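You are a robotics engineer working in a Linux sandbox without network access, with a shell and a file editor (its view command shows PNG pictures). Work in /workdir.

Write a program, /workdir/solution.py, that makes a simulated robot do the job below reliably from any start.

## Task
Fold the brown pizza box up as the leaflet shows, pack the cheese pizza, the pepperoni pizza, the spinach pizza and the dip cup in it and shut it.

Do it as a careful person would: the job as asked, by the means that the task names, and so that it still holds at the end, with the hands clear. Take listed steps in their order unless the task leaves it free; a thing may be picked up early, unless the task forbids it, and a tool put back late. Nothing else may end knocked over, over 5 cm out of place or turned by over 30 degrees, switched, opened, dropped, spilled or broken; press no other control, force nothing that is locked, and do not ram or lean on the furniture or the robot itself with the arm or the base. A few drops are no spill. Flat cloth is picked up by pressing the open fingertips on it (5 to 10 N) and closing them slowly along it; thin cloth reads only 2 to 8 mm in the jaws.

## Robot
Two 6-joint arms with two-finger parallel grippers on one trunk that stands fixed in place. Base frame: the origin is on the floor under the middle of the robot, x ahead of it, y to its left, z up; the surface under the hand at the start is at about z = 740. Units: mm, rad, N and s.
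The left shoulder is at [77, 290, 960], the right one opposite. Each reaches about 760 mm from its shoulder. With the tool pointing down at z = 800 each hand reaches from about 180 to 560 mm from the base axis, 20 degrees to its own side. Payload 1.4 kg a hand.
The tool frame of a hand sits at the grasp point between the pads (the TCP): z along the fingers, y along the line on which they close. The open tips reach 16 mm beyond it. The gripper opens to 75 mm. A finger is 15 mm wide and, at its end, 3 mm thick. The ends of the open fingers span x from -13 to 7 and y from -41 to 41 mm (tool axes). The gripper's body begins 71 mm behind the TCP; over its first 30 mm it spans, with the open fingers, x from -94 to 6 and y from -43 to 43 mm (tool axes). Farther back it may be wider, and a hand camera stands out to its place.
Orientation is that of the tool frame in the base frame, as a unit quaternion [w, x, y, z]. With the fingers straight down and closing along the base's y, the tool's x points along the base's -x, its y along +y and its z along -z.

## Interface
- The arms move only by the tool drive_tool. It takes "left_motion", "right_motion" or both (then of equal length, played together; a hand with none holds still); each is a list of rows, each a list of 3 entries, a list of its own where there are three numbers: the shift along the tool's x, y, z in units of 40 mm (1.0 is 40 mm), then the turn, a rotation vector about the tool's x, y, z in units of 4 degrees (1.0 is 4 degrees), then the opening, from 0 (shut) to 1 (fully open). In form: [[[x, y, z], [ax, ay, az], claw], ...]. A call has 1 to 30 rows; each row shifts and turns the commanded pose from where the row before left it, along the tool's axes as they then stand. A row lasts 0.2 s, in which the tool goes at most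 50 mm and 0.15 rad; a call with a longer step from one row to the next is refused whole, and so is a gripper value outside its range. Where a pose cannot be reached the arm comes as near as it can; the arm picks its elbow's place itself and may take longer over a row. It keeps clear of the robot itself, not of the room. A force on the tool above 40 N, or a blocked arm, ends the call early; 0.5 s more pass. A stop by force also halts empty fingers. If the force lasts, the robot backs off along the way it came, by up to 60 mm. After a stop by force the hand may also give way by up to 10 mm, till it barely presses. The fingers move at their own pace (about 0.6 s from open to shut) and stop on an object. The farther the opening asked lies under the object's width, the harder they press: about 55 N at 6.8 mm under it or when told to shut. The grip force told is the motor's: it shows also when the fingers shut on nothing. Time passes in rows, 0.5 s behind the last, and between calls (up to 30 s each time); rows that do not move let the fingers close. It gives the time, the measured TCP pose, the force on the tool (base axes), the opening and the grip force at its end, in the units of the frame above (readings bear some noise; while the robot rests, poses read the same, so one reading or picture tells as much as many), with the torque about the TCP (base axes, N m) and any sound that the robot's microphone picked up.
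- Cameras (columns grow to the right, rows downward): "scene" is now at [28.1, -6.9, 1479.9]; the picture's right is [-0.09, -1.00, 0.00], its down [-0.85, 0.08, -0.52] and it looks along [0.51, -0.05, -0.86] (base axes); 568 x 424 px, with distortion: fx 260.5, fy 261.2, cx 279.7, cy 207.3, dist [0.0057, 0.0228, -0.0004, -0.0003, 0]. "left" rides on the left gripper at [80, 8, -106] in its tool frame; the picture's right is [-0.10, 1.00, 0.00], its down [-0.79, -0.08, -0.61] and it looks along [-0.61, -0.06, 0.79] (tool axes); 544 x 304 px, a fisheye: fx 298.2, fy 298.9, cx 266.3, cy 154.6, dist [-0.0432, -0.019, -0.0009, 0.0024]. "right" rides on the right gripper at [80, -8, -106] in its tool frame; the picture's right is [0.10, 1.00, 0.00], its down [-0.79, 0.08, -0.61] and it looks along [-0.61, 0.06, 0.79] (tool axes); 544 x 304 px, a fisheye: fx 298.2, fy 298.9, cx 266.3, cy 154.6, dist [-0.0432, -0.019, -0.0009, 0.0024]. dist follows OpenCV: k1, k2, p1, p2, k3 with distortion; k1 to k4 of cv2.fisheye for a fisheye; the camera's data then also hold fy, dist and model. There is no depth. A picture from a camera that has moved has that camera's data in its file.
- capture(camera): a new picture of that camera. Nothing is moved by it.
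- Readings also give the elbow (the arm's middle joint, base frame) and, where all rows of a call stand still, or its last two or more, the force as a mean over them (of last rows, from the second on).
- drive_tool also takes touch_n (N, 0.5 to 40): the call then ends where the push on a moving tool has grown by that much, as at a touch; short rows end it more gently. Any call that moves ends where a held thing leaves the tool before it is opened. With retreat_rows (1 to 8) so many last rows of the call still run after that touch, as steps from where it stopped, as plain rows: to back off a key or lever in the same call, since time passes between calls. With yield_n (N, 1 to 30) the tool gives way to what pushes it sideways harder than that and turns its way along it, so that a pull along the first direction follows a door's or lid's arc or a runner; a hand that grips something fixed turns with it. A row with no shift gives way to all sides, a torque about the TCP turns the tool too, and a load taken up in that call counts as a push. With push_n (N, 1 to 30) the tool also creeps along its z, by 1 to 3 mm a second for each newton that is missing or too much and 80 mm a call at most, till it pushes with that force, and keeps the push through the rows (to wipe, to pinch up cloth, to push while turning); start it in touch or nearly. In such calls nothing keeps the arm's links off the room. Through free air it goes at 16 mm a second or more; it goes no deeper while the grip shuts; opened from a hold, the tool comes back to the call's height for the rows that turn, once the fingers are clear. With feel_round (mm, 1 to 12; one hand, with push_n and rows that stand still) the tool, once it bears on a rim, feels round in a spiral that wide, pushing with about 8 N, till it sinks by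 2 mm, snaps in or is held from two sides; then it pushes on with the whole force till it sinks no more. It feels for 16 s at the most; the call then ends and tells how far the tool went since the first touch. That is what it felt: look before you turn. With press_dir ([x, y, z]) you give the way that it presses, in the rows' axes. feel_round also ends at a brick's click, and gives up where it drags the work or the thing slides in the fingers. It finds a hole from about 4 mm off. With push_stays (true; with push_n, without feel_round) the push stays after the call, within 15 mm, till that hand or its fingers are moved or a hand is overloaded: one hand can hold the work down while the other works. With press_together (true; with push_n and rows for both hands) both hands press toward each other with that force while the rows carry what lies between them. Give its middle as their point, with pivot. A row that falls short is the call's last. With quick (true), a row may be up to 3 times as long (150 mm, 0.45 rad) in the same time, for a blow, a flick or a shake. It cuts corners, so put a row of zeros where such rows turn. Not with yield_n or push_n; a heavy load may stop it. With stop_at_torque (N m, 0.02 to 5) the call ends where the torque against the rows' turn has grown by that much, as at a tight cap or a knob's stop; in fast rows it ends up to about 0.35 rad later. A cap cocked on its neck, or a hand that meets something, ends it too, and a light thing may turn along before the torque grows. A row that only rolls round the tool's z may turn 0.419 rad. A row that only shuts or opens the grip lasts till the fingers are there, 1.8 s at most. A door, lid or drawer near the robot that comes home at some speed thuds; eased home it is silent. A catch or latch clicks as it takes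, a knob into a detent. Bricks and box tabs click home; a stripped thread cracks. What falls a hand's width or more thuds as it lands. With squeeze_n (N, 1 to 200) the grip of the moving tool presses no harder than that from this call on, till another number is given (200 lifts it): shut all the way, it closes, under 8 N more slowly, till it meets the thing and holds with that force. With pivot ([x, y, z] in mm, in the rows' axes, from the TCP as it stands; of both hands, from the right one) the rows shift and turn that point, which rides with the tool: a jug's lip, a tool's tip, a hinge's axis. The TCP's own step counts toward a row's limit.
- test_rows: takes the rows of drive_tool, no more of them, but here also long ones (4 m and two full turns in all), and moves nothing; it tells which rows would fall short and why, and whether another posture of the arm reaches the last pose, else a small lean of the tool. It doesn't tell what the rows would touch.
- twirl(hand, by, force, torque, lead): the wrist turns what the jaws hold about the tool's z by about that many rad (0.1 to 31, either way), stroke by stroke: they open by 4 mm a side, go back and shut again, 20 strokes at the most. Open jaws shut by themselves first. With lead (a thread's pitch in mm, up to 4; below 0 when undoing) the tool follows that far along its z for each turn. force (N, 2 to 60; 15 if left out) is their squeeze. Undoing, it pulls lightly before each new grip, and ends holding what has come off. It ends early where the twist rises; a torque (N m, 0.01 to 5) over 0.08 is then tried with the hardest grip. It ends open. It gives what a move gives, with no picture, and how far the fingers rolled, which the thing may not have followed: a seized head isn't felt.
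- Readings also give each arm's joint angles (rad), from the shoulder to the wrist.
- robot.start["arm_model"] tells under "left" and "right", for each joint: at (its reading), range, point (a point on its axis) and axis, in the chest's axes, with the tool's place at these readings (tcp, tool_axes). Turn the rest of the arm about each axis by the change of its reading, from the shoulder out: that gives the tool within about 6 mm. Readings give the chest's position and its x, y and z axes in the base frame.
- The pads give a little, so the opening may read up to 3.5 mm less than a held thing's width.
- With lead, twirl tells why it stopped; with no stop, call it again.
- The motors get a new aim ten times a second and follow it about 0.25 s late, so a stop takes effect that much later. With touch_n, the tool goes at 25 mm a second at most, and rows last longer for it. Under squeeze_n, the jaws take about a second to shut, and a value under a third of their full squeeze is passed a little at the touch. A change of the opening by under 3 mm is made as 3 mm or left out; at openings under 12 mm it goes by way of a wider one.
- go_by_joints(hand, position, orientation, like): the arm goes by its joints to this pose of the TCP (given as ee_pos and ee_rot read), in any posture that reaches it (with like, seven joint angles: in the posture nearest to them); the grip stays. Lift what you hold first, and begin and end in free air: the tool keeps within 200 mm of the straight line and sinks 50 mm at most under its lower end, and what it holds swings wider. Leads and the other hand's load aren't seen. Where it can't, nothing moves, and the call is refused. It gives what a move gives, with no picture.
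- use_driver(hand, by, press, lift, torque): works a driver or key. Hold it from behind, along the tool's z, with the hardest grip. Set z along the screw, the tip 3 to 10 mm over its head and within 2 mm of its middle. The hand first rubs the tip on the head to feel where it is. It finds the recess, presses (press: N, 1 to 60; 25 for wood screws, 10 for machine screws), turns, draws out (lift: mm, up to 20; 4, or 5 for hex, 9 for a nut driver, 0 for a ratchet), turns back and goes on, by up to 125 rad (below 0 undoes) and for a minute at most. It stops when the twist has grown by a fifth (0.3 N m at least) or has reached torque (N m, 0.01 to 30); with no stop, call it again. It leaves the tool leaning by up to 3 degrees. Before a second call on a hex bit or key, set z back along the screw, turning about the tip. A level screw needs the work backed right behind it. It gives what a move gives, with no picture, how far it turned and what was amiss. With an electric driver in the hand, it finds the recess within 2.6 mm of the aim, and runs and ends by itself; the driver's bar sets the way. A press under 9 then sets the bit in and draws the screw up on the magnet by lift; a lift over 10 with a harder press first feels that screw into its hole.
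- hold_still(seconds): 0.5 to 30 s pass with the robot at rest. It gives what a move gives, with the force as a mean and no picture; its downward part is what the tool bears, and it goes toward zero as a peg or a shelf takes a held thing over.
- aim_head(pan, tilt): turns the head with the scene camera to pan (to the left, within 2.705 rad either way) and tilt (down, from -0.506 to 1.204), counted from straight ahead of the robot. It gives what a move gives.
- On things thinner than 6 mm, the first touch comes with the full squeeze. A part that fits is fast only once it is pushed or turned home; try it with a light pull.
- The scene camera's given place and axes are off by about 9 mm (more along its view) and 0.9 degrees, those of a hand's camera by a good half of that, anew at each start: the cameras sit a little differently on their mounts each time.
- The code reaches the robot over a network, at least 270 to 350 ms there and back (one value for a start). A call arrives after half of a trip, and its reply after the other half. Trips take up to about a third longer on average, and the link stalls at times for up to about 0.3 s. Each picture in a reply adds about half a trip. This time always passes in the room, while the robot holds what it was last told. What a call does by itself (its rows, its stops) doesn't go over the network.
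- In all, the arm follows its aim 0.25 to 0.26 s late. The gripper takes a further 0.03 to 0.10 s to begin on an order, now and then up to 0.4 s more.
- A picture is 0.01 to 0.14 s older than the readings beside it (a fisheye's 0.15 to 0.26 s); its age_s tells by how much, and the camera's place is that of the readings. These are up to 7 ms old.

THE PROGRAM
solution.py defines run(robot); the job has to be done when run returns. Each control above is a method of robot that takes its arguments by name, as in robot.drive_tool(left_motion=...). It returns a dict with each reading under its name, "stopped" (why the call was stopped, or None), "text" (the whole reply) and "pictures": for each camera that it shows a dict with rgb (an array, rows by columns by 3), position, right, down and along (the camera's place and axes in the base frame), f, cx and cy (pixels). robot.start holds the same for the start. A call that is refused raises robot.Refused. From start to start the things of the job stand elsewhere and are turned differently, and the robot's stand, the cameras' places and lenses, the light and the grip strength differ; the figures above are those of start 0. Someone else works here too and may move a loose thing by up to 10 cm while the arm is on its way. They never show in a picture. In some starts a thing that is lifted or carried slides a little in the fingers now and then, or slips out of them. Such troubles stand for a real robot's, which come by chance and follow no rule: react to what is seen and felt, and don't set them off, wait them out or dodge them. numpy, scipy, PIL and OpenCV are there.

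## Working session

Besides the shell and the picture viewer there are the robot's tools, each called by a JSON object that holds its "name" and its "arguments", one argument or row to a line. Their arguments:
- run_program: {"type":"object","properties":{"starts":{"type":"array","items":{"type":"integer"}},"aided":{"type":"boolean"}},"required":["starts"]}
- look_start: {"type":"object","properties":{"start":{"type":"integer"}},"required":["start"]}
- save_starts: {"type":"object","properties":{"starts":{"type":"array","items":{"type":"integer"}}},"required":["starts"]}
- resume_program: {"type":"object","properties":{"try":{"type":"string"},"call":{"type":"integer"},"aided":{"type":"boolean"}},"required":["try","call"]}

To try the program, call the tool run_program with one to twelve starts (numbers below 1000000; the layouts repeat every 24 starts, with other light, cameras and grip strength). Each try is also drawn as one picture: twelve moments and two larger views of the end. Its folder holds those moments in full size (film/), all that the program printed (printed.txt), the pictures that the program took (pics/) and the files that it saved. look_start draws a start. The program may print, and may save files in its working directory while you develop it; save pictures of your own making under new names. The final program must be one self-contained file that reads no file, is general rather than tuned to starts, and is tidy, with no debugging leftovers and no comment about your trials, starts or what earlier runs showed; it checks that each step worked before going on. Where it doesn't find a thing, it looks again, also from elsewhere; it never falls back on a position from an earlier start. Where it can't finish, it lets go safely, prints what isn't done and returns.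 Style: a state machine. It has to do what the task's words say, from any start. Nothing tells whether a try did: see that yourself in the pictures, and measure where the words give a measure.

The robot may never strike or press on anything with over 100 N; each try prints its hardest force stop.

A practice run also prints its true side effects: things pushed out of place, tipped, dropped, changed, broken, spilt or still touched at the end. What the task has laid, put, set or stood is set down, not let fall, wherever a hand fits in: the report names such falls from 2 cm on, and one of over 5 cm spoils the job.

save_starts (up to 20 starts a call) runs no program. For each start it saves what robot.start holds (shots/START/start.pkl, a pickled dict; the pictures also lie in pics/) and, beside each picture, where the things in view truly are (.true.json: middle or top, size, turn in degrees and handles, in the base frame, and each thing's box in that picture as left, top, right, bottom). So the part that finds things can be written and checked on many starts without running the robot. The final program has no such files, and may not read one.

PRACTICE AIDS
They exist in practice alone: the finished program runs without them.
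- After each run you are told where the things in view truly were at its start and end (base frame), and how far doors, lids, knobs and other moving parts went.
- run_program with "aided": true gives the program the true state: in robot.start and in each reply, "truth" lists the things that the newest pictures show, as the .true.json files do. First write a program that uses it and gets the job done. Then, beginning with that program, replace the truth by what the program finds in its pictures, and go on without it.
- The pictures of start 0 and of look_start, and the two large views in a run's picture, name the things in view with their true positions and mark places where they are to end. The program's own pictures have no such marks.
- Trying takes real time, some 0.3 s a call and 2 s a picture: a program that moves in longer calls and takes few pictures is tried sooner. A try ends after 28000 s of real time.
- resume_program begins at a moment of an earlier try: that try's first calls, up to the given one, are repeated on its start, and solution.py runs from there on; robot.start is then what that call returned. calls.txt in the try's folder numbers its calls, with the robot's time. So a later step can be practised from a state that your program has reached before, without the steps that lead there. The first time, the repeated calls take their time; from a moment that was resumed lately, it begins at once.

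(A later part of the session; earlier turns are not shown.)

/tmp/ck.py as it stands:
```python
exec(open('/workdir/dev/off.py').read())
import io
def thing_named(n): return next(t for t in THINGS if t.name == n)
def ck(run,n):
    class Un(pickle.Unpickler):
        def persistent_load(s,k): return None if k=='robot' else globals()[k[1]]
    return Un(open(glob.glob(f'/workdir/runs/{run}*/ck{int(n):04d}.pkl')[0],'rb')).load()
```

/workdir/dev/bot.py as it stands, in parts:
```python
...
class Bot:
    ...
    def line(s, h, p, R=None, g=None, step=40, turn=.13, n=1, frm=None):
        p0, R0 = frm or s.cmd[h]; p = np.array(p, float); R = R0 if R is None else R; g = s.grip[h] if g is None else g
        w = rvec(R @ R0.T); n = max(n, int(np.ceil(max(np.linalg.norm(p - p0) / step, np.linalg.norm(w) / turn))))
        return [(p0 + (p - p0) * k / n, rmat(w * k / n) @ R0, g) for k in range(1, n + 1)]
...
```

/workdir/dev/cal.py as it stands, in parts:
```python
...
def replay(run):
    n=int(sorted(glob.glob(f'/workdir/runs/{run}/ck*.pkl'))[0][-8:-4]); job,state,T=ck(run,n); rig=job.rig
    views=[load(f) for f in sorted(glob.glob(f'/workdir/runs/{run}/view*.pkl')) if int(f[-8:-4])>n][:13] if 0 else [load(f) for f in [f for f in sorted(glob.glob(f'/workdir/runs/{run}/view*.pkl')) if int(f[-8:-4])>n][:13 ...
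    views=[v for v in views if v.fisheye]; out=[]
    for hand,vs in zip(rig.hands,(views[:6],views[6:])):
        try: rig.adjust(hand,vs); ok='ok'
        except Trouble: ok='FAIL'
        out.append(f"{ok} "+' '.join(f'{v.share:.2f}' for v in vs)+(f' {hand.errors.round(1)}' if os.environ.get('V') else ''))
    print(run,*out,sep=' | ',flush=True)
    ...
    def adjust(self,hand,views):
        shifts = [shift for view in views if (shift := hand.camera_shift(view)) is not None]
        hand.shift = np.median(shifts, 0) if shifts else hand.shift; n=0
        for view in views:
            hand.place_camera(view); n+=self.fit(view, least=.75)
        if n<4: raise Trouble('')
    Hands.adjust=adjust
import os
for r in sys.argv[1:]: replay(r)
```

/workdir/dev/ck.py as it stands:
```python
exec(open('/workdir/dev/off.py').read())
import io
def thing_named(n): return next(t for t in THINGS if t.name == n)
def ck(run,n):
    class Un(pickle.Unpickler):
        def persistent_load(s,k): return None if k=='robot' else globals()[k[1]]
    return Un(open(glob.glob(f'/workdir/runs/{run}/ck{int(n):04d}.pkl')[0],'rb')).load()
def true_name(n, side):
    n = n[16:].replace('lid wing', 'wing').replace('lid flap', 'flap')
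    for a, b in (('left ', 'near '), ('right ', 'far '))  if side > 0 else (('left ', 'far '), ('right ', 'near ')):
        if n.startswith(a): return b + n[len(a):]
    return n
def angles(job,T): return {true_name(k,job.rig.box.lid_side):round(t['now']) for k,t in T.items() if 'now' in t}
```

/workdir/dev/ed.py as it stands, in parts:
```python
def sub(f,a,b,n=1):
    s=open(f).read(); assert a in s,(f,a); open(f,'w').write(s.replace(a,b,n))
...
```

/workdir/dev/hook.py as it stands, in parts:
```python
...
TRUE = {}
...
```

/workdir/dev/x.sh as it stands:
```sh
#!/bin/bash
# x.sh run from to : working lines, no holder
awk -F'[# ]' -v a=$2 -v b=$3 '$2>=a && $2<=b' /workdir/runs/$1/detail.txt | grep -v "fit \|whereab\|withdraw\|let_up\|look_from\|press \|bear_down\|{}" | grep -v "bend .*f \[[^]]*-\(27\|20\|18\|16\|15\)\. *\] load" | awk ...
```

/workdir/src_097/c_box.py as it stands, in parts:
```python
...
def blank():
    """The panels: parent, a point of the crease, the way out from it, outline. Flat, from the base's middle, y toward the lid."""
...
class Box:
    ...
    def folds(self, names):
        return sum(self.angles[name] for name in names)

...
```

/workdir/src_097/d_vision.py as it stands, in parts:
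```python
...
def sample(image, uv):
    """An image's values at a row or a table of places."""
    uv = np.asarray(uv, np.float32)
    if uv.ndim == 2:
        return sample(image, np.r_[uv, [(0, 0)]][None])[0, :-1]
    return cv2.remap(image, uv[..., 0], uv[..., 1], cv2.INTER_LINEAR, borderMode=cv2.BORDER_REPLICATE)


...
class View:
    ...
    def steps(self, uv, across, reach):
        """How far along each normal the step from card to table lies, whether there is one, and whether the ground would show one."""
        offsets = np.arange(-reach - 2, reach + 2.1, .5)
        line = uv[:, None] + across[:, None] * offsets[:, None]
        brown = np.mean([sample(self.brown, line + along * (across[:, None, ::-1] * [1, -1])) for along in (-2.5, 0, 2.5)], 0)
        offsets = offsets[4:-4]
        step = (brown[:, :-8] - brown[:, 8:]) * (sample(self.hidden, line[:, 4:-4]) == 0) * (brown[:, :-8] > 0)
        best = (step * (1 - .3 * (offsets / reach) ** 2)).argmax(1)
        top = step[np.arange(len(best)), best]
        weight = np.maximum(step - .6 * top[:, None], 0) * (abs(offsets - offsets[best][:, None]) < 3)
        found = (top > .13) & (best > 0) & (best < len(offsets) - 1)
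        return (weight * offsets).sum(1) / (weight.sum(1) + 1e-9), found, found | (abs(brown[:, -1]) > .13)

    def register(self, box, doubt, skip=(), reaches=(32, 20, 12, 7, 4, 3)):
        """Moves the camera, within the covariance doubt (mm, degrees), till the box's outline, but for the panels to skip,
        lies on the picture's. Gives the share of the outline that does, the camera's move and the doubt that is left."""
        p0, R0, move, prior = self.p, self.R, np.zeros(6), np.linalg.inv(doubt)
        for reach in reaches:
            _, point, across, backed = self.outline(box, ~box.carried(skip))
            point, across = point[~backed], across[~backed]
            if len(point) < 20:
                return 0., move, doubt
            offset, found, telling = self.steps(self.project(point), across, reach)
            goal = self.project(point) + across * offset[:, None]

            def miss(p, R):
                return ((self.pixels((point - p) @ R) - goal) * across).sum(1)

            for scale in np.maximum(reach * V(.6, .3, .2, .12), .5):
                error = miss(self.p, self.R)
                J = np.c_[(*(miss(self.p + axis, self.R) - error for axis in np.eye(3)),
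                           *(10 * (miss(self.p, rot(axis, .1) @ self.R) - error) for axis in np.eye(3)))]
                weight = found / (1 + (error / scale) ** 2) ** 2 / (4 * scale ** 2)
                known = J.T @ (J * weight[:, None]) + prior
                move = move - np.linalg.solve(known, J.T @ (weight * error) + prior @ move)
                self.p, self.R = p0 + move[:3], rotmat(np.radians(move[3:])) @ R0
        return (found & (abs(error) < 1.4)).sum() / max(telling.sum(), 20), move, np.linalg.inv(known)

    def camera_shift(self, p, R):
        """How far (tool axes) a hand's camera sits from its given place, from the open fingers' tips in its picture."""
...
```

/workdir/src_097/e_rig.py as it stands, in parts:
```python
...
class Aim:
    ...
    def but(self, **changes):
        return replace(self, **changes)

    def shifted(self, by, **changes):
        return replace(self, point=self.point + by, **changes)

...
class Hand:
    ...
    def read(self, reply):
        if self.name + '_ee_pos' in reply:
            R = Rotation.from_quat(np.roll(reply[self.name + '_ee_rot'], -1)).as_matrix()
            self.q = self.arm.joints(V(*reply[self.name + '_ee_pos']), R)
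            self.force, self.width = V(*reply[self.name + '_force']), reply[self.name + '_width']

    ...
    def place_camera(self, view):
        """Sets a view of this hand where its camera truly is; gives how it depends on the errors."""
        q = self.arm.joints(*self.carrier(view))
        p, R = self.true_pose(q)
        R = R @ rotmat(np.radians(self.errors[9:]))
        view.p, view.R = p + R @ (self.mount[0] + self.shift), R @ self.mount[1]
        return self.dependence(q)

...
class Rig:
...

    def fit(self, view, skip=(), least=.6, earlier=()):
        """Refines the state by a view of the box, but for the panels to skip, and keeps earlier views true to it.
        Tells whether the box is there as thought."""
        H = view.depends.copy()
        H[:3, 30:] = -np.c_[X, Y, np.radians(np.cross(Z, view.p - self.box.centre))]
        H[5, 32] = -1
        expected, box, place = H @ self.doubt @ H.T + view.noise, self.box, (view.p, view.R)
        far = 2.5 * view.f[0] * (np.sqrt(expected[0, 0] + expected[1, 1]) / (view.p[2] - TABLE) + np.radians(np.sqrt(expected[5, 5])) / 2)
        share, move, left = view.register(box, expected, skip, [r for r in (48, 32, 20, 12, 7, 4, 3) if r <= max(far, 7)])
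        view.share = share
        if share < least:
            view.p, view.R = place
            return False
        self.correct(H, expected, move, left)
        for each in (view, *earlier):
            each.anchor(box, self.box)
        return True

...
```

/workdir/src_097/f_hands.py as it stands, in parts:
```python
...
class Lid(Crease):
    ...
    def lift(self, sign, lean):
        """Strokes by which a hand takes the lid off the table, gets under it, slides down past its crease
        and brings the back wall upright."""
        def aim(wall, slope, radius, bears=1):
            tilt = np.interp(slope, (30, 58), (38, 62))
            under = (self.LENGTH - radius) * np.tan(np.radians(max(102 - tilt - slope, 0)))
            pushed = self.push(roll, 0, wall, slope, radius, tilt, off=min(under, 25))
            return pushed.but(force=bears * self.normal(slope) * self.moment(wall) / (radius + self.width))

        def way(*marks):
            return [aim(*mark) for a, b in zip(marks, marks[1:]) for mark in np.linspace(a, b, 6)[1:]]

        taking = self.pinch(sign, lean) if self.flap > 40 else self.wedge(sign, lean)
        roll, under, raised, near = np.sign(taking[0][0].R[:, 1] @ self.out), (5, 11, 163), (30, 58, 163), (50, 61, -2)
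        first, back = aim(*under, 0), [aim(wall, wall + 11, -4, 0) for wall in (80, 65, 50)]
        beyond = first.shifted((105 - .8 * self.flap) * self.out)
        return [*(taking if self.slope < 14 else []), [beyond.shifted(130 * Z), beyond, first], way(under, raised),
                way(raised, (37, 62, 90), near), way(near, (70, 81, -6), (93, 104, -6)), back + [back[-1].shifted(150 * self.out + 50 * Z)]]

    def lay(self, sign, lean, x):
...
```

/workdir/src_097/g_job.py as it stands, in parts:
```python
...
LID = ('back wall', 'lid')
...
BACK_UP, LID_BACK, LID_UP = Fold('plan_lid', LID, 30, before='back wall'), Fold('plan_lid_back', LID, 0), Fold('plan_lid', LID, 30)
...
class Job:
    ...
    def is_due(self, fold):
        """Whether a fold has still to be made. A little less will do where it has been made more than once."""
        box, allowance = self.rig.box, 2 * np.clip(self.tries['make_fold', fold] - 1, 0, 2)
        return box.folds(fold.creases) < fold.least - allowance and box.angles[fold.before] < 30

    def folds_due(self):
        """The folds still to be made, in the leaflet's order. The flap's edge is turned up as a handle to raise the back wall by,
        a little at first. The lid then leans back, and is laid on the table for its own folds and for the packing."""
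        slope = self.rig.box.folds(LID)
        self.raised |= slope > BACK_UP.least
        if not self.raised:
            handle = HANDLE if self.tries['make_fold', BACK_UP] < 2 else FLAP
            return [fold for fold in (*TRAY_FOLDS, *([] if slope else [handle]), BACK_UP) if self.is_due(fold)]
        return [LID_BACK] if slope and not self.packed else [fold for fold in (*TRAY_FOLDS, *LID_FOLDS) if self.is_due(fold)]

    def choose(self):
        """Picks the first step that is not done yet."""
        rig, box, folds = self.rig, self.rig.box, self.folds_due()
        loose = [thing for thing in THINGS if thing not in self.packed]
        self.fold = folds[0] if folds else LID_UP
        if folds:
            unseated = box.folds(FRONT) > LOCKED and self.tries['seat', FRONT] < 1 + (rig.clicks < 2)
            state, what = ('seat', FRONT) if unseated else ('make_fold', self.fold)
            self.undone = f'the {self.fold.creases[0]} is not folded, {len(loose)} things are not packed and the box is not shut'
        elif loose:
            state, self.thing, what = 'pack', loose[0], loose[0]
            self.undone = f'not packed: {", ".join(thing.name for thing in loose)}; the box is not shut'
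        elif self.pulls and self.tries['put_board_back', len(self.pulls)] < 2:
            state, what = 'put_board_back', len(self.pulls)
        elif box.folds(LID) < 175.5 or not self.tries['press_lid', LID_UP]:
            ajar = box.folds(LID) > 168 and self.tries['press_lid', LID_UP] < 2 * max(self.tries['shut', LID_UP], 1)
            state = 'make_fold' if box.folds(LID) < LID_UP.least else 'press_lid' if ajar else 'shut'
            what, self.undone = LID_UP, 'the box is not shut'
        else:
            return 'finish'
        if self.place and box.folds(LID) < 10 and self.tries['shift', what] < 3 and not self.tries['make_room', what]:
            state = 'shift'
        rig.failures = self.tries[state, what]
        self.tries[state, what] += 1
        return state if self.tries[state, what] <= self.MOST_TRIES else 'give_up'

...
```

```bash
cd /workdir; cat dev/ed.py; python3 - <<'E'
exec(open('/workdir/dev/ed.py').read())
sub(D,"""        return (weight * offsets).sum(1) / (weight.sum(1) + 1e-9), found, found | (abs(brown[:, -1]) > .13)
""","""        telling = (brown[:, -1] < -.13) | (brown[:, -1] > .13) & (sample(self.card, line[:, -1]) > .5)
        return (weight * offsets).sum(1) / (weight.sum(1) + 1e-9), found, found | telling
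""")
sub(F,"""        shifts = [shift for view in views if (shift := hand.camera_shift(view)) is not None]
        hand.shift = np.median(shifts, 0) if shifts else hand.shift
        for view in views:
            hand.place_camera(view)
            looks -= self.fit(view, least=.75)
        if looks > 2:
            raise""","""        self.adjust(hand, views)

    def adjust(self, hand, views):
        \"\"\"Finds a hand's errors from its views of the blank. Those that do not fit are tried again, more boldly, after the others.\"\"\"
        shifts = [shift for view in views if (shift := hand.camera_shift(view)) is not None]
        hand.shift = np.median(shifts, 0) if shifts else hand.shift
        for bold in (1, 4, 9):
            for view in views[:]:
                hand.place_camera(view)
                if self.fit(view, least=.8 - bold / 150, bold=bold):
                    views.remove(view)
        if len(views) > 2:
            raise""")
sub(E,"least=.6, earlier=()):","least=.6, earlier=(), bold=1):")
sub(E,"""view.register(box, expected, skip, [r for r in (48, 32, 20, 12, 7, 4, 3) if r <= max(far, 7)])""",
"""view.register(box, expected, skip, [r for r in (48, 32, 20, 12, 7, 4, 3) if r <= max(far * bold, 7)], bold)""")
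sub(D,"reaches=(32, 20, 12, 7, 4, 3)):","reaches=(32, 20, 12, 7, 4, 3), bold=1):")
sub(D,"""        p0, R0, move, prior = self.p, self.R, np.zeros(6), np.linalg.inv(doubt)
        for reach in reaches:
""","""        p0, R0, move = self.p, self.R, np.zeros(6)
        for reach in reaches:
            prior = np.linalg.inv(doubt) / (bold if reach > 4 else 1)
""")
E
sed -i 's/try: rig.adjust(hand,vs)/try: rig.adjust(hand,vs[:])/' dev/cal.py; V=1 OMP_NUM_THREADS=1 python3 dev/cal.py 097_start2411 097_start2408;  OMP_NUM_THREADS=1 python3 dev/cal.py $(ls runs | grep -E '^09[17]_')
```

```text
def sub(f,a,b,n=1):
    s=open(f).read(); assert a in s,(f,a); open(f,'w').write(s.replace(a,b,n))
def cut(f,a,b,new):
    s=open(f).read(); i=s.index(a); j=s.index(b,i) if b else len(s); open(f,'w').write(s[:i]+new+s[j:])
P='/workdir/src/f_pack.py'
A,B,C,D,W,E,F,G=(f'/workdir/src/{n}.py' for n in 'a_geometry b_arm c_box d_vision d_wares e_rig f_hands g_job'.split())
097_start2411 | ok 0.96 0.93 0.98 0.98 0.68 0.98 [ 0.2 -0.1  0.5 -1.9 -0.3  5.6 -2.  -2.   2.   0.3 -0.3  0.2] | ok 0.99 0.87 0.83 0.94 0.84 0.70 [-0.6  0.3  0.6  4.8 -0.5 -3.9 13.9  5.8 -0.4  0.3  0.2  0.2]
097_start2408 | ok 0.97 0.80 0.94 0.98 0.97 0.82 [-0.1  0.1  0.3 -0.5 -0.8  0.8  1.2 -1.1  1.9 -0.7  0.4 -0.1] | ok 0.93 0.93 0.97 0.95 0.97 0.86 [-0.1 -0.2  0.7 -1.9 -0.5 -4.2 -0.7  2.8  0.3 -0.1  0.1 -0.2]
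091_start1200 | ok 0.98 0.98 0.99 0.84 0.94 0.98 | ok 0.95 0.87 0.98 0.96 0.92 0.97
091_start1202 | ok 0.92 0.93 0.93 0.85 0.91 0.92 | ok 0.95 0.92 0.96 0.98 0.86 0.86
091_start1205 | ok 0.94 0.87 0.84 0.91 0.93 0.98 | ok 0.99 0.99 0.98 0.93 0.73 0.94
091_start1206 | ok 0.98 0.96 0.95 0.91 0.99 0.97 | ok 0.98 0.94 1.00 0.77 0.79 0.98
091_start1208 | ok 0.97 0.88 0.95 0.91 0.86 0.78 | ok 1.00 0.93 0.97 0.92 0.95 0.89
091_start1209 | ok 0.97 0.96 0.86 0.98 0.96 0.98 | ok 0.98 0.98 0.92 0.98 0.86 0.99
091_start1211 | ok 0.98 0.90 0.96 0.78 0.97 0.98 | ok 0.94 0.90 0.98 0.91 0.99 0.98
091_start1212 | ok 0.98 0.93 0.99 0.84 0.97 0.96 | ok 1.00 0.97 0.78 0.93 0.95 0.96
091_start1214 | ok 0.96 0.98 1.00 0.99 0.98 0.98 | ok 0.99 0.96 0.98 0.98 0.99 0.99
091_start1220 | ok 0.99 0.98 0.92 0.95 0.83 0.92 | ok 1.00 1.00 0.99 0.95 0.99 0.96
091_start1222 | ok 0.99 0.96 0.98 0.98 0.93 0.91 | ok 0.95 0.99 0.99 0.99 0.90 0.96
091_start1223 | ok 0.97 0.98 0.96 0.98 0.97 0.97 | ok 0.99 0.98 0.99 0.98 0.98 0.89
097_start2400 | ok 0.96 0.99 0.98 0.98 0.86 0.98 | ok 0.93 0.94 0.86 0.98 0.96 0.98
097_start2402 | ok 0.96 0.93 0.84 0.95 0.94 0.94 | ok 0.98 0.91 0.96 0.96 0.99 0.98
097_start2405 | ok 0.94 0.92 0.83 0.90 0.89 0.82 | ok 0.97 0.98 0.95 0.95 0.96 0.96
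097_start2406 | ok 0.98 0.98 0.99 0.91 0.99 0.96 | ok 0.98 0.96 0.97 0.80 0.98 0.99
097_start2408 | ok 0.97 0.80 0.94 0.98 0.97 0.82 | ok 0.93 0.93 0.97 0.95 0.97 0.86
097_start2409 | ok 0.91 0.93 0.99 0.97 0.98 0.85 | ok 0.96 0.97 0.88 0.98 0.87 0.95
097_start2411 | ok 0.96 0.93 0.98 0.98 0.68 0.98 | ok 0.99 0.87 0.83 0.94 0.84 0.70
097_start2412 | ok 0.99 0.97 0.96 0.99 0.96 0.94 | ok 0.99 0.96 0.84 0.99 0.96 0.98
097_start2414 | ok 0.98 0.99 0.99 0.96 0.92 0.90 | ok 0.99 0.96 0.97 0.82 0.99 1.00
097_start2420 | ok 0.97 0.97 0.91 0.99 0.96 0.96 | ok 0.99 1.00 0.98 0.97 0.98 0.99
097_start2422 | ok 0.99 0.83 0.99 0.99 0.71 0.78 | ok 0.99 0.94 0.98 0.97 0.95 0.95
097_start2423 | ok 1.00 0.97 0.93 0.99 0.96 0.99 | ok 0.99 0.95 1.00 0.91 0.96 0.83
```

```bash
cd /workdir; cat runs/097_start2408/printed.txt | cut -c1-220 | tail -32; W=150 dev/x.sh 097_start2408 797 865
```

```text
[5 calibrate] calibrate: the right camera does not find the blank
[49 survey] [53 calibrate] calibrate: the right camera does not find the blank
[97 survey] [101 calibrate] calibrate: the right camera does not find the blank
[145 survey] [149 calibrate] [191 shift] [212 side] got 95/94 -41/-39 -39/-39
[252 side] got 90/90 -24/-22 -23/-22
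[287 ear] got 87/86 93/92
[318 ear] got 90/88 90/90
[347 front] got 51/52 61/57 1/2
[383 tuck] #396 heard: click, click
got 90/89 87/89 60/90
[412 seat] [423 ear] got 79/79
[449 ear] got 92/90
[475 ear] got 89/88
[503 flap] got 26/25
[536 lid] got 37/37 0/-1
[571 lid_back] got 0/0 1/0
[595 wing] got 92/90
[635 shift] [654 wing] got 96/94
[686 flap] got 61/61
[712 pack] [734 pack] [755 pack] [777 pack] [797 lid] got 27/28 1/-1
[831 lid] got 27/28 0/-1
[859 lid] got 30/30 0/0
[886 lid] got 29/30 1/0
[913 lid] got 29/30 1/0
[940 lid] make_fold: a move ended early: stopped in row 12 (left hand): the force on the tool passed its limit at 45 N (the readings are from after the stop); the commanded pose is now the measured one
got 29/30 1/-1
[963 lid] got 38/40 2/0
[991 shut] got 95/-99 87/93 56/87
[1022 press_lid] got 91/87 89/93 54/87
[1036 finish] The box is folded, packed and shut.
[1036 None] 
#797 place [395 -84 740] 0 10 282.0 636.0
#797 == lid t=2340
#797 team 4.9 left [0 353.4 47] [0.44, -0.44, -0.78] holder [0 -12 3] [0.25, 0.25, -0.94]
#801 land r [0 -12 0.3] off [-1.1 0.2 1.7] f [0 0 0] load [2 3 -9.7] F [-2.1 -1.8 8.2]
#805 l [0 338.7 20.9] off [-4.5 0.7 2] f [0 0 0] load [4.1 -3.7 -5.5] F [0.4 0.5 2.1]
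#806 l [0 338.7 20.9] off [-2.4 0.1 2.1] f [0 0 0] load [2.1 -1.6 -2.5] F [0.2 0.2 1.2]
#808 l [0 227 195.4] off [-0.8 4.9 1.5] f [0 0 0] load [1.1 -0.4 -4.2] F [1.7 1 2.1]
#810 l [0 325.6 127.4] off [-0.8 -0.1 -1.5] f [0 0 0] load [-3.9 1.9 11] F [-0.5 -1.1 -3.1]
#812 l [0 309.4 10.3] off [-4.4 10.6 -7.6] f [0 0 0] load [2.9 -9 -3.8] F [1 10.1 3.2]
#814 l [0 226.1 162.6] off [-1.9 2.3 -6.4] f [0 -0.4 0.2] load [1 -0.8 3.5] F [2.2 2.2 0.2]
#816 l [0 128.1 35.4] off [-5.8 0.2 -1.4] f [0 -2.5 1.4] load [1.9 -3.7 0.9] F [-1.8 2.7 4.3]
#817 l [0 97.5 43.9] off [-6.1 2.9 -6.1] f [0 -4.9 -1.2] load [1.2 -8 -1.7] F [1.8 3.9 -1.3]
#819 l [0 277.1 83.6] off [-2.5 1.9 -5.4] f [0 0 0] load [-1.1 -0.9 1.7] F [-0.3 -1.9 -3.3]
#823 place [395 -84 740] 0 9 282.0 636.0
#831 got 27/28 1/-1
#831 == lid t=2472
#831 team 4.6 left [0 365.9 140.3] [0.25, -0.59, -0.76] holder [0 -12 3] [0.25, 0.25, -0.94]
#835 land r [0 -12 0.3] off [-2.2 1.8 1.3] f [0 0 0] load [2 1.2 -5.7] F [-1.2 -2 9.6]
#840 l [0 309.4 10.3] off [-4.7 2.4 -4.8] f [0 0 0] load [0.3 -3.6 -2.6] F [2.4 2.5 -4.2]
#842 l [0 226.1 162.6] off [-1.5 2.5 -8.6] f [0 -0.1 0] load [0.3 0.3 3.9] F [4.8 2.2 -1.1]
#844 l [0 128.1 35.4] off [-5.6 0.5 -0.8] f [0 -2.1 1.2] load [1.5 -4.6 -0.7] F [-1.9 1.7 3.4]
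#845 l [0 97.5 43.9] off [-6.1 4 -8.6] f [0 -4.9 -1.2] load [1.1 -8.4 -0.9] F [-1.3 4.5 2.1]
#847 l [0 277.1 83.6] off [-1.3 4 -8.5] f [0 0 0] load [-0.7 -5.2 -0.1] F [3.8 0.9 -3.2]
#851 place [395 -84 740] 0 7 282.0 636.0
#859 got 27/28 0/-1
#859 == lid t=2578
#859 team 3.9 left [0 365.9 140.3] [0.25, -0.59, -0.76] holder [-8 -12 3] [-0.0, 0.49, -0.87]
```

```bash
cd /workdir; sed -n 125,198p src/f_pack.py; for r in runs/09[137]_*; do echo ${r#runs/} $(grep -o "lid\] got [^[]*" $r/printed.txt | tr -d '\n'); done; W=150 dev/x.sh 097_start2408 940 1025
```

```text
        except Trouble:
            if hand.width > thing.width - 20:
                self.travel(hand, pick.shifted(25 * Z, grip=0.))
                self.set_down(hand, pick)
            raise
        if hand.width < thing.width - 20:
            raise Trouble(f'the {thing.name} has slipped out of the fingers')
        self.set_down(hand, place)
        self.feet[thing] = place.point - (self.HOLD + 2) * Z

    def slide(self, hand, aim, by):
        """Presses on a board at the aim and slides it so far. Gives the arguments that undo this."""
        self.press(hand, aim, 8)
        self.move(hand, hand.aim.shifted(by, force=4 * unit(by) - 8 * Z), speed=6, still=2)
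        self.move(hand, hand.aim.but(point=hand.now().point, force=-8 * Z))
        self.let_up(hand)
        return hand, aim.shifted(by), -by

    def pull(self, hand, foot, spots, by):
        """Draws a board so far, by one of these spots in line with the thing at that place."""
        costs = norm(spots - foot - 100 * unit(by)) / 10 + np.where(cdist(spots, list(self.feet.values())).min(1) < 45, np.inf, 0)
        _, aim = self.stances(hand, spots, costs, self.obstacles(), limit=15)
        if aim is None:
            raise Trouble('no place to press on the board')
        return self.slide(hand, aim, by)

    def shut(self):
        """One hand lowers the lid. The other keeps the box from sliding, then pushes the flap in and guides it down.
        Its fingers rub sideways on the flap meanwhile, so that it does not stick to them."""
        pusher, guide = self.hands[::self.box.lid_side]
        lid = Lid(self.box)
        way = [*np.linspace((max(lid.slope, 55), np.clip(lid.rest, 40, 60)), (113, 90), 10), *((slope, 90) for slope in range(116, 162, 3))]
        style = min(itertools.product((1, -1), (0, -12, 12)),
                    key=lambda style: self.strain(pusher, [lid.lower(*style, *mark) for mark in way[::4]]) + self.variety())
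        aims, stop = [lid.lower(*style, *mark) for mark in way], lid.guide(197, 36, 0, 20)

        def together(guided, held):
            self.follow({guide: guided, pusher: [held.but(force=held.force - aim.force) for aim in guided]}, speed=4, still=2, squeeze_n=25)

        self.travel(guide, lid.guide(220, 36, 0, 20))
        self.travel(pusher, aims[0].shifted(130 * lid.out))
        self.expect_box()
        self.unsettle(5, 1.5)
        self.follow({pusher: [aims[0].shifted(15 * lid.out)], guide: [stop]})
        for part in (aims[:10], aims[10:]):
            self.follow({pusher: part, guide: [stop.but(force=-aim.force * [1, 1, 0]) for aim in part]}, speed=8, still=2, squeeze_n=25)
            peek(guide, 'upright', 0)
        for _ in range(5):
            say('slope', V(*lid.felt_by(pusher)))
            if pusher.force[2] > 20:
                raise Trouble('the lid does not go down')
            if (short := 161 - lid.felt_by(pusher)[1]) > 1.5:
                self.move(pusher, pusher.aim.shifted(-.8 * short * Z), speed=3, still=2)
        held, slid = pusher.aim, lid.felt_by(pusher)[0]
        self.move(guide, lid.guide(212 - slid, 36, 0, 20), lid.guide(220 - slid, 64), speed=6, still=2)
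        peek(guide, 'beside', 0); say('slope', V(*lid.felt_by(pusher)))
        together([lid.guide(204 - slid, 64), lid.guide(193 - slid, 61, 2), lid.guide(179 - slid, 56, 4)], held)
        for _ in range(2):
            lag = (lid.guide(179 - lid.felt_by(pusher)[0], 56).point - guide.now(stop.tip).point) @ lid.out
            together([guide.aim.shifted(np.clip(lag, -4, 6) * lid.out)], held)
        peek(guide, 'tuck', 0); say('slope', V(*lid.felt_by(pusher)))
        ramp = guide.aim
        for _ in range(10):
            if (slope := lid.felt_by(pusher)[1]) < 173:
                held = lid.lower(*style, min(slope + 17, 183))
                together([ramp.but(grip=.3)] * 3 + [ramp] * 3, held)
                peek(guide, 'rub', 0); say('slope', V(*lid.felt_by(pusher)))
        together([ramp.shifted(4 * Z, force=0 * Z), ramp.shifted(4 * Z - 30 * lid.out, force=0 * Z)], held)
        peek(guide, 'free', 0); say('slope', V(*lid.felt_by(pusher)))
        self.wait(10)
        back = [lid.lower(*style, *mark).but(force=0 * Z) for mark in ((170, 90), *way[::-4])]
        self.move(pusher, *back, back[-1].shifted(60 * lid.out + 30 * Z), speed=8)
        self.let_up(guide)
        self.assume()
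091_start1200 lid] got 39/40 2/0lid] got 95/87 85/93 63/86
091_start1202 lid] got 37/39 3/0lid] got 87/87 95/93 53/86
091_start1205 lid] got 39/38 4/4lid] got 85/87 95/93 112/87
091_start1206 lid] got 37/41 15/9lid] got 84/87 97/93 114/86
091_start1208 lid] got 38/40 2/0lid] got 87/87 93/93 106/87
091_start1209 lid] got 37/40 3/0lid] got 87/88 94/94 114/85
091_start1211 lid] got 40/41 8/6lid] got 87/88 94/94 116/86
091_start1212 lid] got 26/34 11/1lid] got 95/-99 87/94 56/85
091_start1214 lid] got 29/33 4/0lid] got 95/87 83/91 59/88
091_start1220
091_start1222 lid] got 39/39 0/0lid] got 88/87 93/93 66/87
091_start1223 lid] got 37/40 3/0lid] got 87/87 93/92 114/87
093_start2401
093_start2403
093_start2404
093_start2407
093_start2410
093_start2413
093_start2415
093_start2416
093_start2417
093_start2418
093_start2419
093_start2421
097_start2400 lid] got 37/38 0/-1lid] got 37/40 3/0lid] got 95/88 88/94 45/86
097_start2402 lid] got 37/36 0/-1
097_start2405 lid] got 29/35 8/-1lid] got 35/37 2/0lid] got 87/87 94/93 56/87
097_start2406 lid] got 34/39 7/0lid] got 38/40 2/0lid] got 85/87 95/92 53/87
097_start2408 lid] got 37/37 0/-1lid] got 27/28 1/-1lid] got 27/28 0/-1lid] got 30/30 0/0lid] got 29/30 1/0lid] got 29/30 1/0lid] got 38/40 2/0lid] got 91/87 89/93 54/87
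097_start2409 lid] got 34/35 0/-1lid] got 33/36 2/0lid] got 88/87 92/93 116/87
097_start2411 lid] got 37/38 0/0lid] got 36/39 4/0lid] got 95/87 83/93 61/87
097_start2412 lid] got 36/36 0/-1lid] got 34/38 4/0lid] got 95/89 83/92 59/88
097_start2414 lid] got 39/39 0/0lid] got 30/34 5/0lid] got 85/87 95/92 115/88
097_start2420 lid] got 37/37 0/-1lid] got 34/38 5/0lid] got 95/87 86/91 66/88
097_start2422 lid] got 37/38 1/-1lid] got 35/35 1/0lid] got 95/87 88/93 62/87
097_start2423 lid] got 37/37 0/-1lid] got 34/38 5/0lid] got 95/87 81/92 66/87
#940 got 29/30 1/0
#940 == lid t=2887
#940 team 5.8 left [0 365.9 140.3] [0.25, -0.6, -0.76] holder [-8 4 3] [-0.17, 0.52, -0.84]
#943 land r [-8 4 2] off [-2.1 1.9 0.8] f [0 0 0] load [2.3 -1.5 3] F [-2 -1.2 5]
#948 l [-4.8 358.2 0.5] off [0 0 0] f [0 0 0] load [0 0 0] F [-2.7 3.2 10.7]
#948 r [-10.3 5.9 2.7] off [0 0 0] f [0 0 0] load [0 0 0] F [1.4 -2.3 4.3]
#955 place [395 -84 740] 0 6 282.0 640.0
#963 got 29/30 1/-1
#963 == lid t=2958
#963 team 6.1 left [0 365.9 140.3] [0.25, -0.6, -0.76] holder [0 -12 3] [0.25, 0.25, -0.94]
#967 land r [0 -12 0.3] off [-1.6 -2.1 2] f [0 0 0] load [1.4 2.2 -4.4] F [-2.2 -1.4 7.5]
#972 l [0 309.4 10.3] off [-3.3 -0.5 -1.6] f [0 0 0] load [0.6 -1.9 -2.7] F [3.2 2.3 -3.6]
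#974 l [0 226.1 162.6] off [-1.8 3.2 -4.5] f [0 0 0] load [2.5 -6 -0.3] F [3.3 1.9 -0.5]
#976 l [0 128.1 35.4] off [-3.6 -0.1 2.7] f [0 -2 1.1] load [1.1 -6 -3] F [-2 2.1 3.9]
#977 l [0 97.5 43.9] off [-3.6 -3 5.7] f [0 -4.9 -1.2] load [0.9 -5.5 -6.1] F [-2.2 7.2 3.1]
#979 l [0 277.1 83.6] off [-1 2.5 -4.3] f [0 0 0] load [-0.7 -4.5 -1.3] F [0.1 -0.7 -3.5]
#983 place [395 -84 740] 0 5 282.0 636.0
#991 got 38/40 2/0
#991 == shut t=3064
#995 shut l [0 181.4 76.1] off [-4.4 -0.1 -2.2] f [0 0 0] load [1.5 -1.6 -0.9] F [-0.2 1.1 -3.2]
#995 shut r [0 -100.4 36] off [-2 -1.6 -0.9] f [0 0 0] load [1.1 1.1 -0.2] F [2.7 -1 -0.3]
#996 shut l [0 77 100.7] off [-4.5 -1 0.1] f [0 -5.5 -0.6] load [1.3 -3.1 -0.1] F [-2.3 4.4 3.6]
#996 shut r [0 -100.4 36] off [-2.3 2.1 -0.7] f [0 5.5 0] load [0.5 1.7 4.6] F [1.5 -4.4 -1]
#997 shut l [0 45.2 69.1] off [1.7 -3.1 5.4] f [0 -1.2 -3.6] load [0 -3.2 -8.7] F [-3.8 2.8 3.7]
#997 shut r [0 -100.4 36] off [-0.6 -2.7 -2.4] f [0 1.2 0] load [0.4 1.5 2.5] F [-1.1 -2 -0.2]
#997 slope [-5.4 153.9]
#998 shut l [0 45.2 63.4] off [0.8 -3.3 3.6] f [0 -1.2 -3.6] load [0.2 -0.6 -4.8] F [-1.7 0.9 4.8]
#998 slope [-5.2 161.4]
#998 slope [-5.2 161.4]
#998 slope [-5.2 161.4]
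#998 slope [-5.2 161.4]
#999 shut r [0 -128.6 64] off [-0.7 2.3 -1.7] f [0 0 0] load [-0.2 -2.2 4.6] F [0.2 0 -3]
#999 slope [-5.2 161.6]
#1000 together r [0 -87.6 56] off [-1.1 -2 1.5] f [0 4 0] load [0.3 5.3 -2] F [-2.1 -3.5 -1.7]
#1000 together l [0 45.2 63.4] off [-0.1 -4.6 5] f [0 -5.2 -3.6] load [0.4 -5.4 -7.3] F [2.1 4.4 6.3]
#1001 together r [0 -87.6 56] off [-0.8 -0.7 1.2] f [0 4 0] load [0.2 4.5 -1.1] F [-3.5 -5.3 -0.4]
#1001 together l [0 45.2 63.4] off [0 -4.5 5] f [0 -5.2 -3.6] load [0.4 -5.7 -7.6] F [2.4 3.6 6.1]
#1002 together r [0 -88.7 56] off [-0.7 -0.1 1.2] f [0 4 0] load [0.2 4.2 -0.4] F [-2.8 -2.6 -0.7]
#1002 together l [0 45.2 63.4] off [0 -4.6 5] f [0 -5.2 -3.6] load [0.2 -5 -6.9] F [1.8 4.7 6]
#1002 slope [-7.1 159.7]
#1003 together r [0 -88.7 56] off [-0.1 -2.8 0.6] f [0 4 0] load [0.3 5.5 -1] F [0.5 -4 -1]
#1003 together l [0 41.8 54.4] off [1.3 -8.7 10.5] f [0 -4.2 -4.1] load [0.6 -6.7 -14.8] F [-1.9 6.2 11.3]
#1003 slope [-11.2 164.4]
#1004 together r [0 -88.7 56] off [-1.2 -6 -1.1] f [0 4 0] load [0.2 6.5 0.4] F [-4.5 -6.6 -3.3]
#1004 together l [0 41.6 50] off [1.5 -9.4 10.9] f [0 -3.9 -4.2] load [1.2 -6.6 -14.7] F [-2.5 7.2 12.9]
#1004 slope [-12.2 168.6]
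#1005 together r [0 -88.7 56] off [-2 -6.6 -1.1] f [0 4 0] load [0.5 6.6 1.2] F [1.6 -4.8 -1.4]
#1005 together l [0 41.6 48.4] off [1.8 -9 10.4] f [0 -3.8 -4.2] load [1.1 -6.8 -14.8] F [-1.8 5.3 12.5]
#1005 slope [-11.7 170.8]
#1006 together r [0 -88.7 56] off [-1.1 -4.7 -0.6] f [0 4 0] load [0.2 5.9 0.5] F [0.7 -4.4 -1.6]
#1006 together l [0 41.6 48.4] off [1.8 -7.8 7.5] f [0 -3.8 -4.2] load [0.4 -4.7 -11.2] F [0.2 3.7 8.8]
#1006 slope [-10.2 173.9]
#1007 together r [0 -118.7 60] off [-2.3 -0.9 -0.9] f [0 0 0] load [0.4 -0.3 3.2] F [4.3 1.2 -0.6]
#1007 together l [0 41.6 48.4] off [1.5 -3.5 3.1] f [0 0.2 -4.2] load [-0.9 0.8 -7.4] F [1.5 -0.1 3.8]
#1007 slope [-5.2 178.7]
#1010 shut l [0 218.1 113] off [0.2 0.4 -5] f [0 0 0] load [-1.8 1.2 0.9] F [0.6 -1.8 -3.8]
#1014 place [395 -84 740] 0 8 282.0 636.0
#1022 got 95/-99 87/93 56/87
#1022 {flap: 87}
#1022 == press_lid t=3172
#1024 press_lid r [0 -69.4 50] off [-5.3 -0.7 -0.8] f [0 0 -4] load [0.9 -0.5 -2.1] F [-0.9 -2.3 2.7]
```

```bash
cd /workdir; python3 - <<'E'
exec(open('/workdir/dev/ed.py').read())
sub(G,"""        self.raised |= slope > BACK_UP.least
""","""        self.raised |= not self.is_due(BACK_UP)
""")
sub(G,"state = 'make_fold' if box.folds(LID) < LID_UP.least else","state = 'make_fold' if self.is_due(LID_UP) else")
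sub(F,"""        roll, under, raised, near = np.sign(taking[0][0].R[:, 1] @ self.out), (5, 11, 163), (30, 58, 163), (50, 61, -2)
""","""        roll, raised, near = np.sign(taking[0][0].R[:, 1] @ self.out), (30, 58, 163), (50, 61, -2)
        under, upright = (max(self.rest - 12, 5), max(self.slope - 12, 11), 163), way(near, (70, 81, -6), (93, 104, -6))
""")
sub(F,"""                way(raised, (37, 62, 90), near), way(near, (70, 81, -6), (93, 104, -6)), back + [back[-1].shifted(150 * self.out + 50 * Z)]]
""","""                way(raised, (37, 62, 90), near), upright + [upright[-1].but(exact=True)],
                back + [back[-1].shifted(150 * self.out + 50 * Z)]]
""")
E
for r in runs/097_*; do echo ${r#runs/} $(grep -A2 "tuck\]" $r/printed.txt | tr -d '\n' | cut -c1-150); python3 - $r <<'E'
import sys,re
t=open(sys.argv[1]+'/detail.txt').read()
print('    ',[(m[1],m[2]) for m in re.finditer(r"#(\d+) .*TRUE.*?(\{[^}]*(?:wall top|inner wall|front wall)[^}]*\})",t)][1:])
E
done;  W=150 dev/x.sh 097_start2400 262 296;  awk -F'[# ]' '$2>=283 && $2<=293' runs/097_start2400/detail.txt | cut -c1-170
```

```text
097_start2400 [254 tuck] #269 heard: click, clickgot 91/90 73/79 95/100[283 seat] [293 ear] got 89/88
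     [('283', "{'near front ear': 90, 'front wall': 90, 'wall top': 79, 'inner wall': 100, 'far front ear': 90}")]
097_start2402 [243 tuck] #259 heard: click, clickgot 90/90 78/80 95/99[274 seat] [285 ear] got 86/85
     [('274', "{'near front ear': 90, 'front wall': 90, 'wall top': 80, 'inner wall': 99, 'far front ear': 90}")]
097_start2405 [266 tuck] got 91/90 75/79 94/100[296 seat] #302 heard: click, click[307 ear] got 88/86
     [('296', "{'near front ear': 90, 'front wall': 90, 'wall top': 79, 'inner wall': 100}"), ('362', "{'wall top': 81, 'far front ear': 90}"), ('430', "{'inner wall': 98, 'flap': 31}")]
097_start2406 [231 tuck] #245 heard: click, clickgot 90/89 83/87 85/92[261 seat] [272 ear] got 88/86
     [('261', "{'near front ear': 90, 'wall top': 87}"), ('299', "{'front wall': 89}"), ('712', "{'inner wall': 92}")]
097_start2408 [383 tuck] #396 heard: click, clickgot 90/89 87/89 60/90[412 seat] [423 ear] got 79/79
     [('412', "{'front wall': 89, 'wall top': 89, 'inner wall': 90, 'near front ear': 90, 'far front ear': 90}")]
097_start2409 [232 tuck] #246 heard: click, clickgot 91/89 82/89 93/90[262 seat] [273 ear] got 85/84
     [('262', "{'near front ear': 90, 'front wall': 89, 'wall top': 89, 'inner wall': 90, 'far front ear': 90}")]
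097_start2411 [563 tuck] #577 heard: click, clickgot 89/90 82/80 94/99[592 seat] [603 ear] got 86/87
     [('592', "{'near front ear': 90, 'front wall': 90, 'wall top': 80, 'inner wall': 99}")]
097_start2412 [251 tuck] #267 heard: click, clickgot 90/90 81/79 88/100[281 seat] [292 ear] got 88/87
     [('281', "{'near front ear': 90, 'front wall': 90, 'wall top': 79, 'inner wall': 100, 'far front ear': 90}")]
097_start2414 [252 tuck] #265 heard: click, clickgot 88/90 83/80 95/99[281 seat] [293 ear] got 85/84
     [('281', "{'front wall': 90, 'far front ear': 90, 'wall top': 80, 'near front ear': 90, 'inner wall': 99}")]
097_start2420 [262 tuck] #277 heard: click, clickgot 89/89 94/88 95/91[293 seat] [307 ear] got 88/85
     [('293', "{'inner wall': 91, 'wall top': 88, 'front wall': 89, 'near front ear': 90}")]
097_start2422 [308 tuck] #324 heard: click, clickgot 91/90 80/80 89/99[338 seat] [349 ear] got 79/79
     [('338', "{'near front ear': 90, 'front wall': 90, 'wall top': 80, 'inner wall': 99, 'far front ear': 90}"), ('377', "{'wall top': 86, 'inner wall': 93}")]
097_start2423 [260 tuck] #274 heard: click, clickgot 90/89 95/90 94/89[290 seat] [300 ear] got 85/83
     [('290', "{'near front ear': 90, 'inner wall': 89, 'front wall': 89, 'wall top': 90, 'far front ear': 90}")]
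#262 r [0 -56.6 47.8] off [-2.9 -0.1 -1.6] f [0 1.8 -5] load [-0.1 0.8 -0.5] F [-3.3 -3.1 2.7]
#263 r [0 -60.3 33.5] off [-2.3 3.5 -2.5] f [0 1 -8] load [-0.3 -1.1 -1.1] F [-3.9 -1.7 3.7]
#264 goes on after stopped in row 8 (right hand): the held thing left the tool; the commanded pose is now the measured one
#265 r [0 -74.3 19.4] off [-2.4 2.6 -3.7] f [0 4 -13] load [-0.3 3.1 -8.2] F [2.1 -1.9 7.6]
#266 r [1.9 -96 26.5] off [-2.7 3.3 -3.2] f [0 5 -12] load [0.4 4.4 -7.2] F [2.4 -3.2 8.3]
#271 r [-7.4 -83.3 60.4] off [-1.7 2.1 -4.2] f [0 0 0] load [-0.3 -0.1 3.6] F [2.2 0.9 -3.1]
#275 place [390 -84 740] 5 31 278.0 636.0
#283 got 91/90 73/79 95/100
#283 {near front ear: 90, front wall: 90, wall top: 79, inner wall: 100, far front ear: 90}
#283 == seat t=865
#287 land r [0 -91 49.3] off [-0.9 -1.3 0.8] f [0 0 0] load [0.4 0.6 -3.1] F [-2.9 -1.9 5.5]
#293 place [390 -84 740] 5 7 282.0 636.0
#293 == ear t=892
#293 team 3.1 left [113.9 123.7 38.5] [0.28, -0.19, -0.94] holder [20 -30 3] [-0.01, 0.0, -1.0]
#283 fit hand 0.75 [396.  -87.9   0.4] err [2.  0.1 0.4]
#283 got 91/90 73/79 95/100
#283  TRUE [394. -88.   0.] 0 {'near front ear': 90, 'front wall': 90, 'wall top': 79, 'inner wall': 100, 'far front ear': 90}
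#283 == seat t=865
#285 land r aim [ -0. -91.  57.] off [-0.7 -2.3  0.8] f [0. 0. 0.] load [ 0.4  1.  -3.5] F [-2.3 -0.9  1.8] w 60.1 
#286 land r aim [ -0. -91.  51.] off [-0.7 -1.1  0.1] f [0. 0. 0.] load [ 0.   0.4 -1. ] F [-0.6  0.7  3.2] w 60.1 
#287 land r aim [ -0.  -91.   49.3] off [-0.9 -1.3  0.8] f [0. 0. 0.] load [ 0.4  0.6 -3.1] F [-2.9 -1.9  5.5] w 60.1 
#288 press r aim [ -0.  -91.   50.3] off [-5.6 -3.3 -4.6] f [  0.   0. -32.] load [ -0.5   0.1 -22.8] F [ 3.   0.6 26.5] w 59.8 
#289 bear_down r aim [ -0.  -91.   46.6] off [-6.9 -4.  -3.7] f [  0.   0. -32.] load [ -0.2   0.4 -25.3] F [ 5.5  0.9 30.7] w 59.8 
#290 bear_down r aim [ -0.  -91.   44.6] off [-7.1 -3.8 -2. ] f [  0.   0. -32.] load [  0.2   0.6 -29.4] F [ 4.9  0.8 34. ] w 59.8 
#291 let_up r aim [ -0.  -91.   74.6] off [-0.  -0.7 -4.7] f [0. 0. 0.] load [-1.5 -0.6 10.9] F [ 0.1 -1.1 -3.4] w 60.1 
#293 whereabouts [0. 0.] 0.0 0.0
#293 fit scene 0.98 [396.1 -88.    0.4] err [2.1 0.  0.4]
#293 place [390. -84. 740.] 5 7 282.0 636.0 {'chee': [430.0, 382.0, 752.0], 'pepp': [510.0, -385.0, 752.0], 'spin': [528.0, 368.0, 752.0], 'dip ': [415.0, -407.0, 752.0]}
#293 == ear t=892
#293 team 3.1 left [113.9 123.7  38.5] [0.28, -0.19, -0.94] holder [ 20. -30.   3.] [-0.01, 0.0, -1.0]
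```

```bash
cd /workdir; cat src/c_box.py; sed -n '/brown pizza box/p' runs/097_start2400/*.txt | head; ls runs/097_start2400/*.txt
```

```text
# ---------------------------------------------------------------- the box

CARD = 3.


def mirrored(half):
    return half + [(-x, y) for x, y in half[::-1]]


def blank():
    """The panels: parent, a point of the crease, the way out from it, outline. Flat, from the base's middle, y toward the lid."""
    panels = {'base': (None, (0, 0), (0, 1), mirrored([(91.5, -96.6), (91.5, 96.6)])),
              'front wall': ('base', (0, -96.6), (0, -1), mirrored([(93, -144.5), (93, -96.6)])),
              'wall top': ('front wall', (0, -144.5), (0, -1), mirrored([(89, -151.5), (89, -144.5)])),
              'inner wall': ('wall top', (0, -151.5), (0, -1), mirrored([(86.4, -195.7), (89, -151.5)])),
              'back wall': ('base', (0, 96.6), (0, 1), mirrored([(92, 96.6), (92, 144.4)])),
              'lid': ('back wall', (0, 144.4), (0, 1), mirrored([(87, 144.4), (87, 327.7)])),
              'flap': ('lid', (0, 327.7), (0, 1), mirrored([(82.5, 327.7), (70.7, 367)]))}
    for end, sign in (('near ', -1), ('far ', 1)):
        for name, parent, at, out, outline in (
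                ('side', 'base', (91.5, 0), (1, 0), [(91.5, -93), (140, -93), (140, 93), (91.5, 93)]),
                ('front ear', end + 'side', (0, -93), (0, -1), [(94.5, -151.7), (128, -151.7), (138, -131), (138, -93), (94.5, -93)]),
                ('back ear', end + 'side', (0, 93), (0, 1), [(94.5, 93), (138, 93), (138, 130), (128, 148), (94.5, 148)]),
                ('tab', 'inner wall', (0, -195.7), (0, -1), [(34, -198.7), (66, -198.7), (68, -195.7), (32, -195.7)]),
                ('wing', 'lid', (87, 0), (1, 0),
                 [(87, 150), (97, 152), (108, 161), (119, 177), (127.7, 198), (127.7, 304.5), (87, 321.3)])):
            panels[end + name] = (parent, (sign * at[0], at[1]), (sign * out[0], out[1]), [(sign * x, y) for x, y in outline[::sign]])
    return {name: (parent, V(*at, 0), V(*out, 0), V(*outline)) for name, (parent, at, out, outline) in panels.items()}


PANELS = blank()
NAMES = list(PANELS)


def within(name, flat):
    """Which of the flat points lie on that panel."""
    corners = PANELS[name][3]
    sides = np.roll(corners, -1, 0) - corners
    inward = sides[:, ::-1] * [-1, 1]
    return (flat[..., :2] @ inward.T > (corners * inward).sum(1)).all(-1)


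def borders(pitch=4.):
    """Points along the panels' borders: panel, place, direction, outward normal, and whether it is a cut edge."""
    rows = []
    for i, name in enumerate(NAMES):
        corners = PANELS[name][3]
        for a, b in zip(corners, np.roll(corners, -1, 0)):
            t, n = unit(b - a), int(norm(b - a) / pitch)
            rows += [(i, *(a + (b - a) * (k + .5) / n), 0, *t, 0, t[1], -t[0], 0) for k in range(n)]
    rows = np.array(rows)
    cut = ~np.any([within(name, rows[:, 1:4] + .3 * rows[:, 7:]) for name in NAMES], 0)
    return rows[:, 0].astype(int), rows[:, 1:4], rows[:, 4:7], rows[:, 7:], cut


class Box:
    """Where the box's base lies and how far each crease is folded. Its x points away from the robot, its y to the lid."""
    OWNER, POINT, ALONG, OUT, CUT = borders()

    def __init__(self, x, y, yaw, lid_side, angles=None):
        self.centre, self.yaw, self.lid_side = V(x, y, TABLE), yaw, lid_side
        self.angles = dict(angles or dict.fromkeys(NAMES, 0.))

    @staticmethod
    def range_of(name):
        return -50 if name.endswith(('ear', 'flap')) else 0, 95 if 'wall' in name else 125

    def moved(self, x, y, yaw):
        return Box(x, y, yaw, self.lid_side, self.angles)

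    def folded(self, angles):
        return Box(*self.centre[:2], self.yaw, self.lid_side, {**self.angles, **angles})

    @cached_property
    def axes(self):
        return rot(Z, self.yaw) * [1, self.lid_side, 1]

    def at(self, x, y, z=0.):
        return self.centre + self.axes @ V(x, y, z)

    def holds(self, point):
        return (abs((point - self.centre) @ self.axes)[:2] < 72).all()

    def folds(self, names):
        return sum(self.angles[name] for name in names)

    @cached_property
    def frames(self):
        """For each panel the axes and origin that take it from the flat blank to its place."""
        frames = {None: (self.axes, self.centre + Z * CARD / 2)}
        for name, (parent, at, out, _) in PANELS.items():
            (R, origin), fold = frames[parent], rot(np.cross(out, Z), self.angles[name])
            frames[name] = (R @ fold, origin + R @ (at - fold @ at))
        return [frames[name] for name in NAMES]

    def place(self, name, flat):
        """Where a point of a panel is; flat z counts from the card's middle toward the box's inside."""
        R, origin = self.frames[NAMES.index(name)]
        return origin + R @ flat

    def ways(self, name):
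        """A panel's way out from its crease, and its normal toward the box's inside."""
        R = self.frames[NAMES.index(name)][0]
        return R @ PANELS[name][2], R[:, 2]

    @cached_property
    def rim(self):
        """The border points in place, with their direction, outward normal and their panel's normal."""
        R, origin = (np.array(part)[self.OWNER] for part in zip(*self.frames))
        return apply(R, self.POINT) + origin, apply(R, self.ALONG), apply(R, self.OUT), R[:, :, 2]

    def carried(self, names):
        """Which border points move with the creases of these panels."""
        moves = {None: False}
        for name, (parent, *_) in PANELS.items():
            moves[name] = name in names or moves[parent]
        return np.array([moves[name] for name in NAMES])[self.OWNER]

    @cached_property
    def balls(self):
        """Small balls all over the panels that stand up."""
        points = [self.rim[0][::2]]
        for (R, origin), (*_, corners) in zip(self.frames, PANELS.values()):
            grid = np.stack(np.meshgrid(*(np.arange(a + 12, b, 24) for a, b in zip(corners.min(0), corners.max(0)))), -1)
            points.append(origin + grid.reshape(-1, 2) @ R[:, :2].T)
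        points = np.concatenate(points)
        return np.r_[[self.centre], points[points[:, 2] > TABLE + 5]], 2.

    def hits(self, eye, points, owners):
        """The share of the way from the eye to each point at which that ray first meets a panel other than the point's owner."""
        share = np.full(points.shape[:-1], np.inf)
        for i, (R, origin) in enumerate(self.frames):
            start, ray = (eye - origin) @ R, (points - eye) @ R
            k = -start[2] / np.where(abs(ray[..., 2]) < 1e-6, 1e-6, ray[..., 2])
            met = within(NAMES[i], start + ray * k[..., None]) & (k > 0) & (owners != i)
            share = np.where(met, np.minimum(share, k), share)
        return share
runs/097_start2400/calls.txt
runs/097_start2400/detail.txt
runs/097_start2400/printed.txt
```

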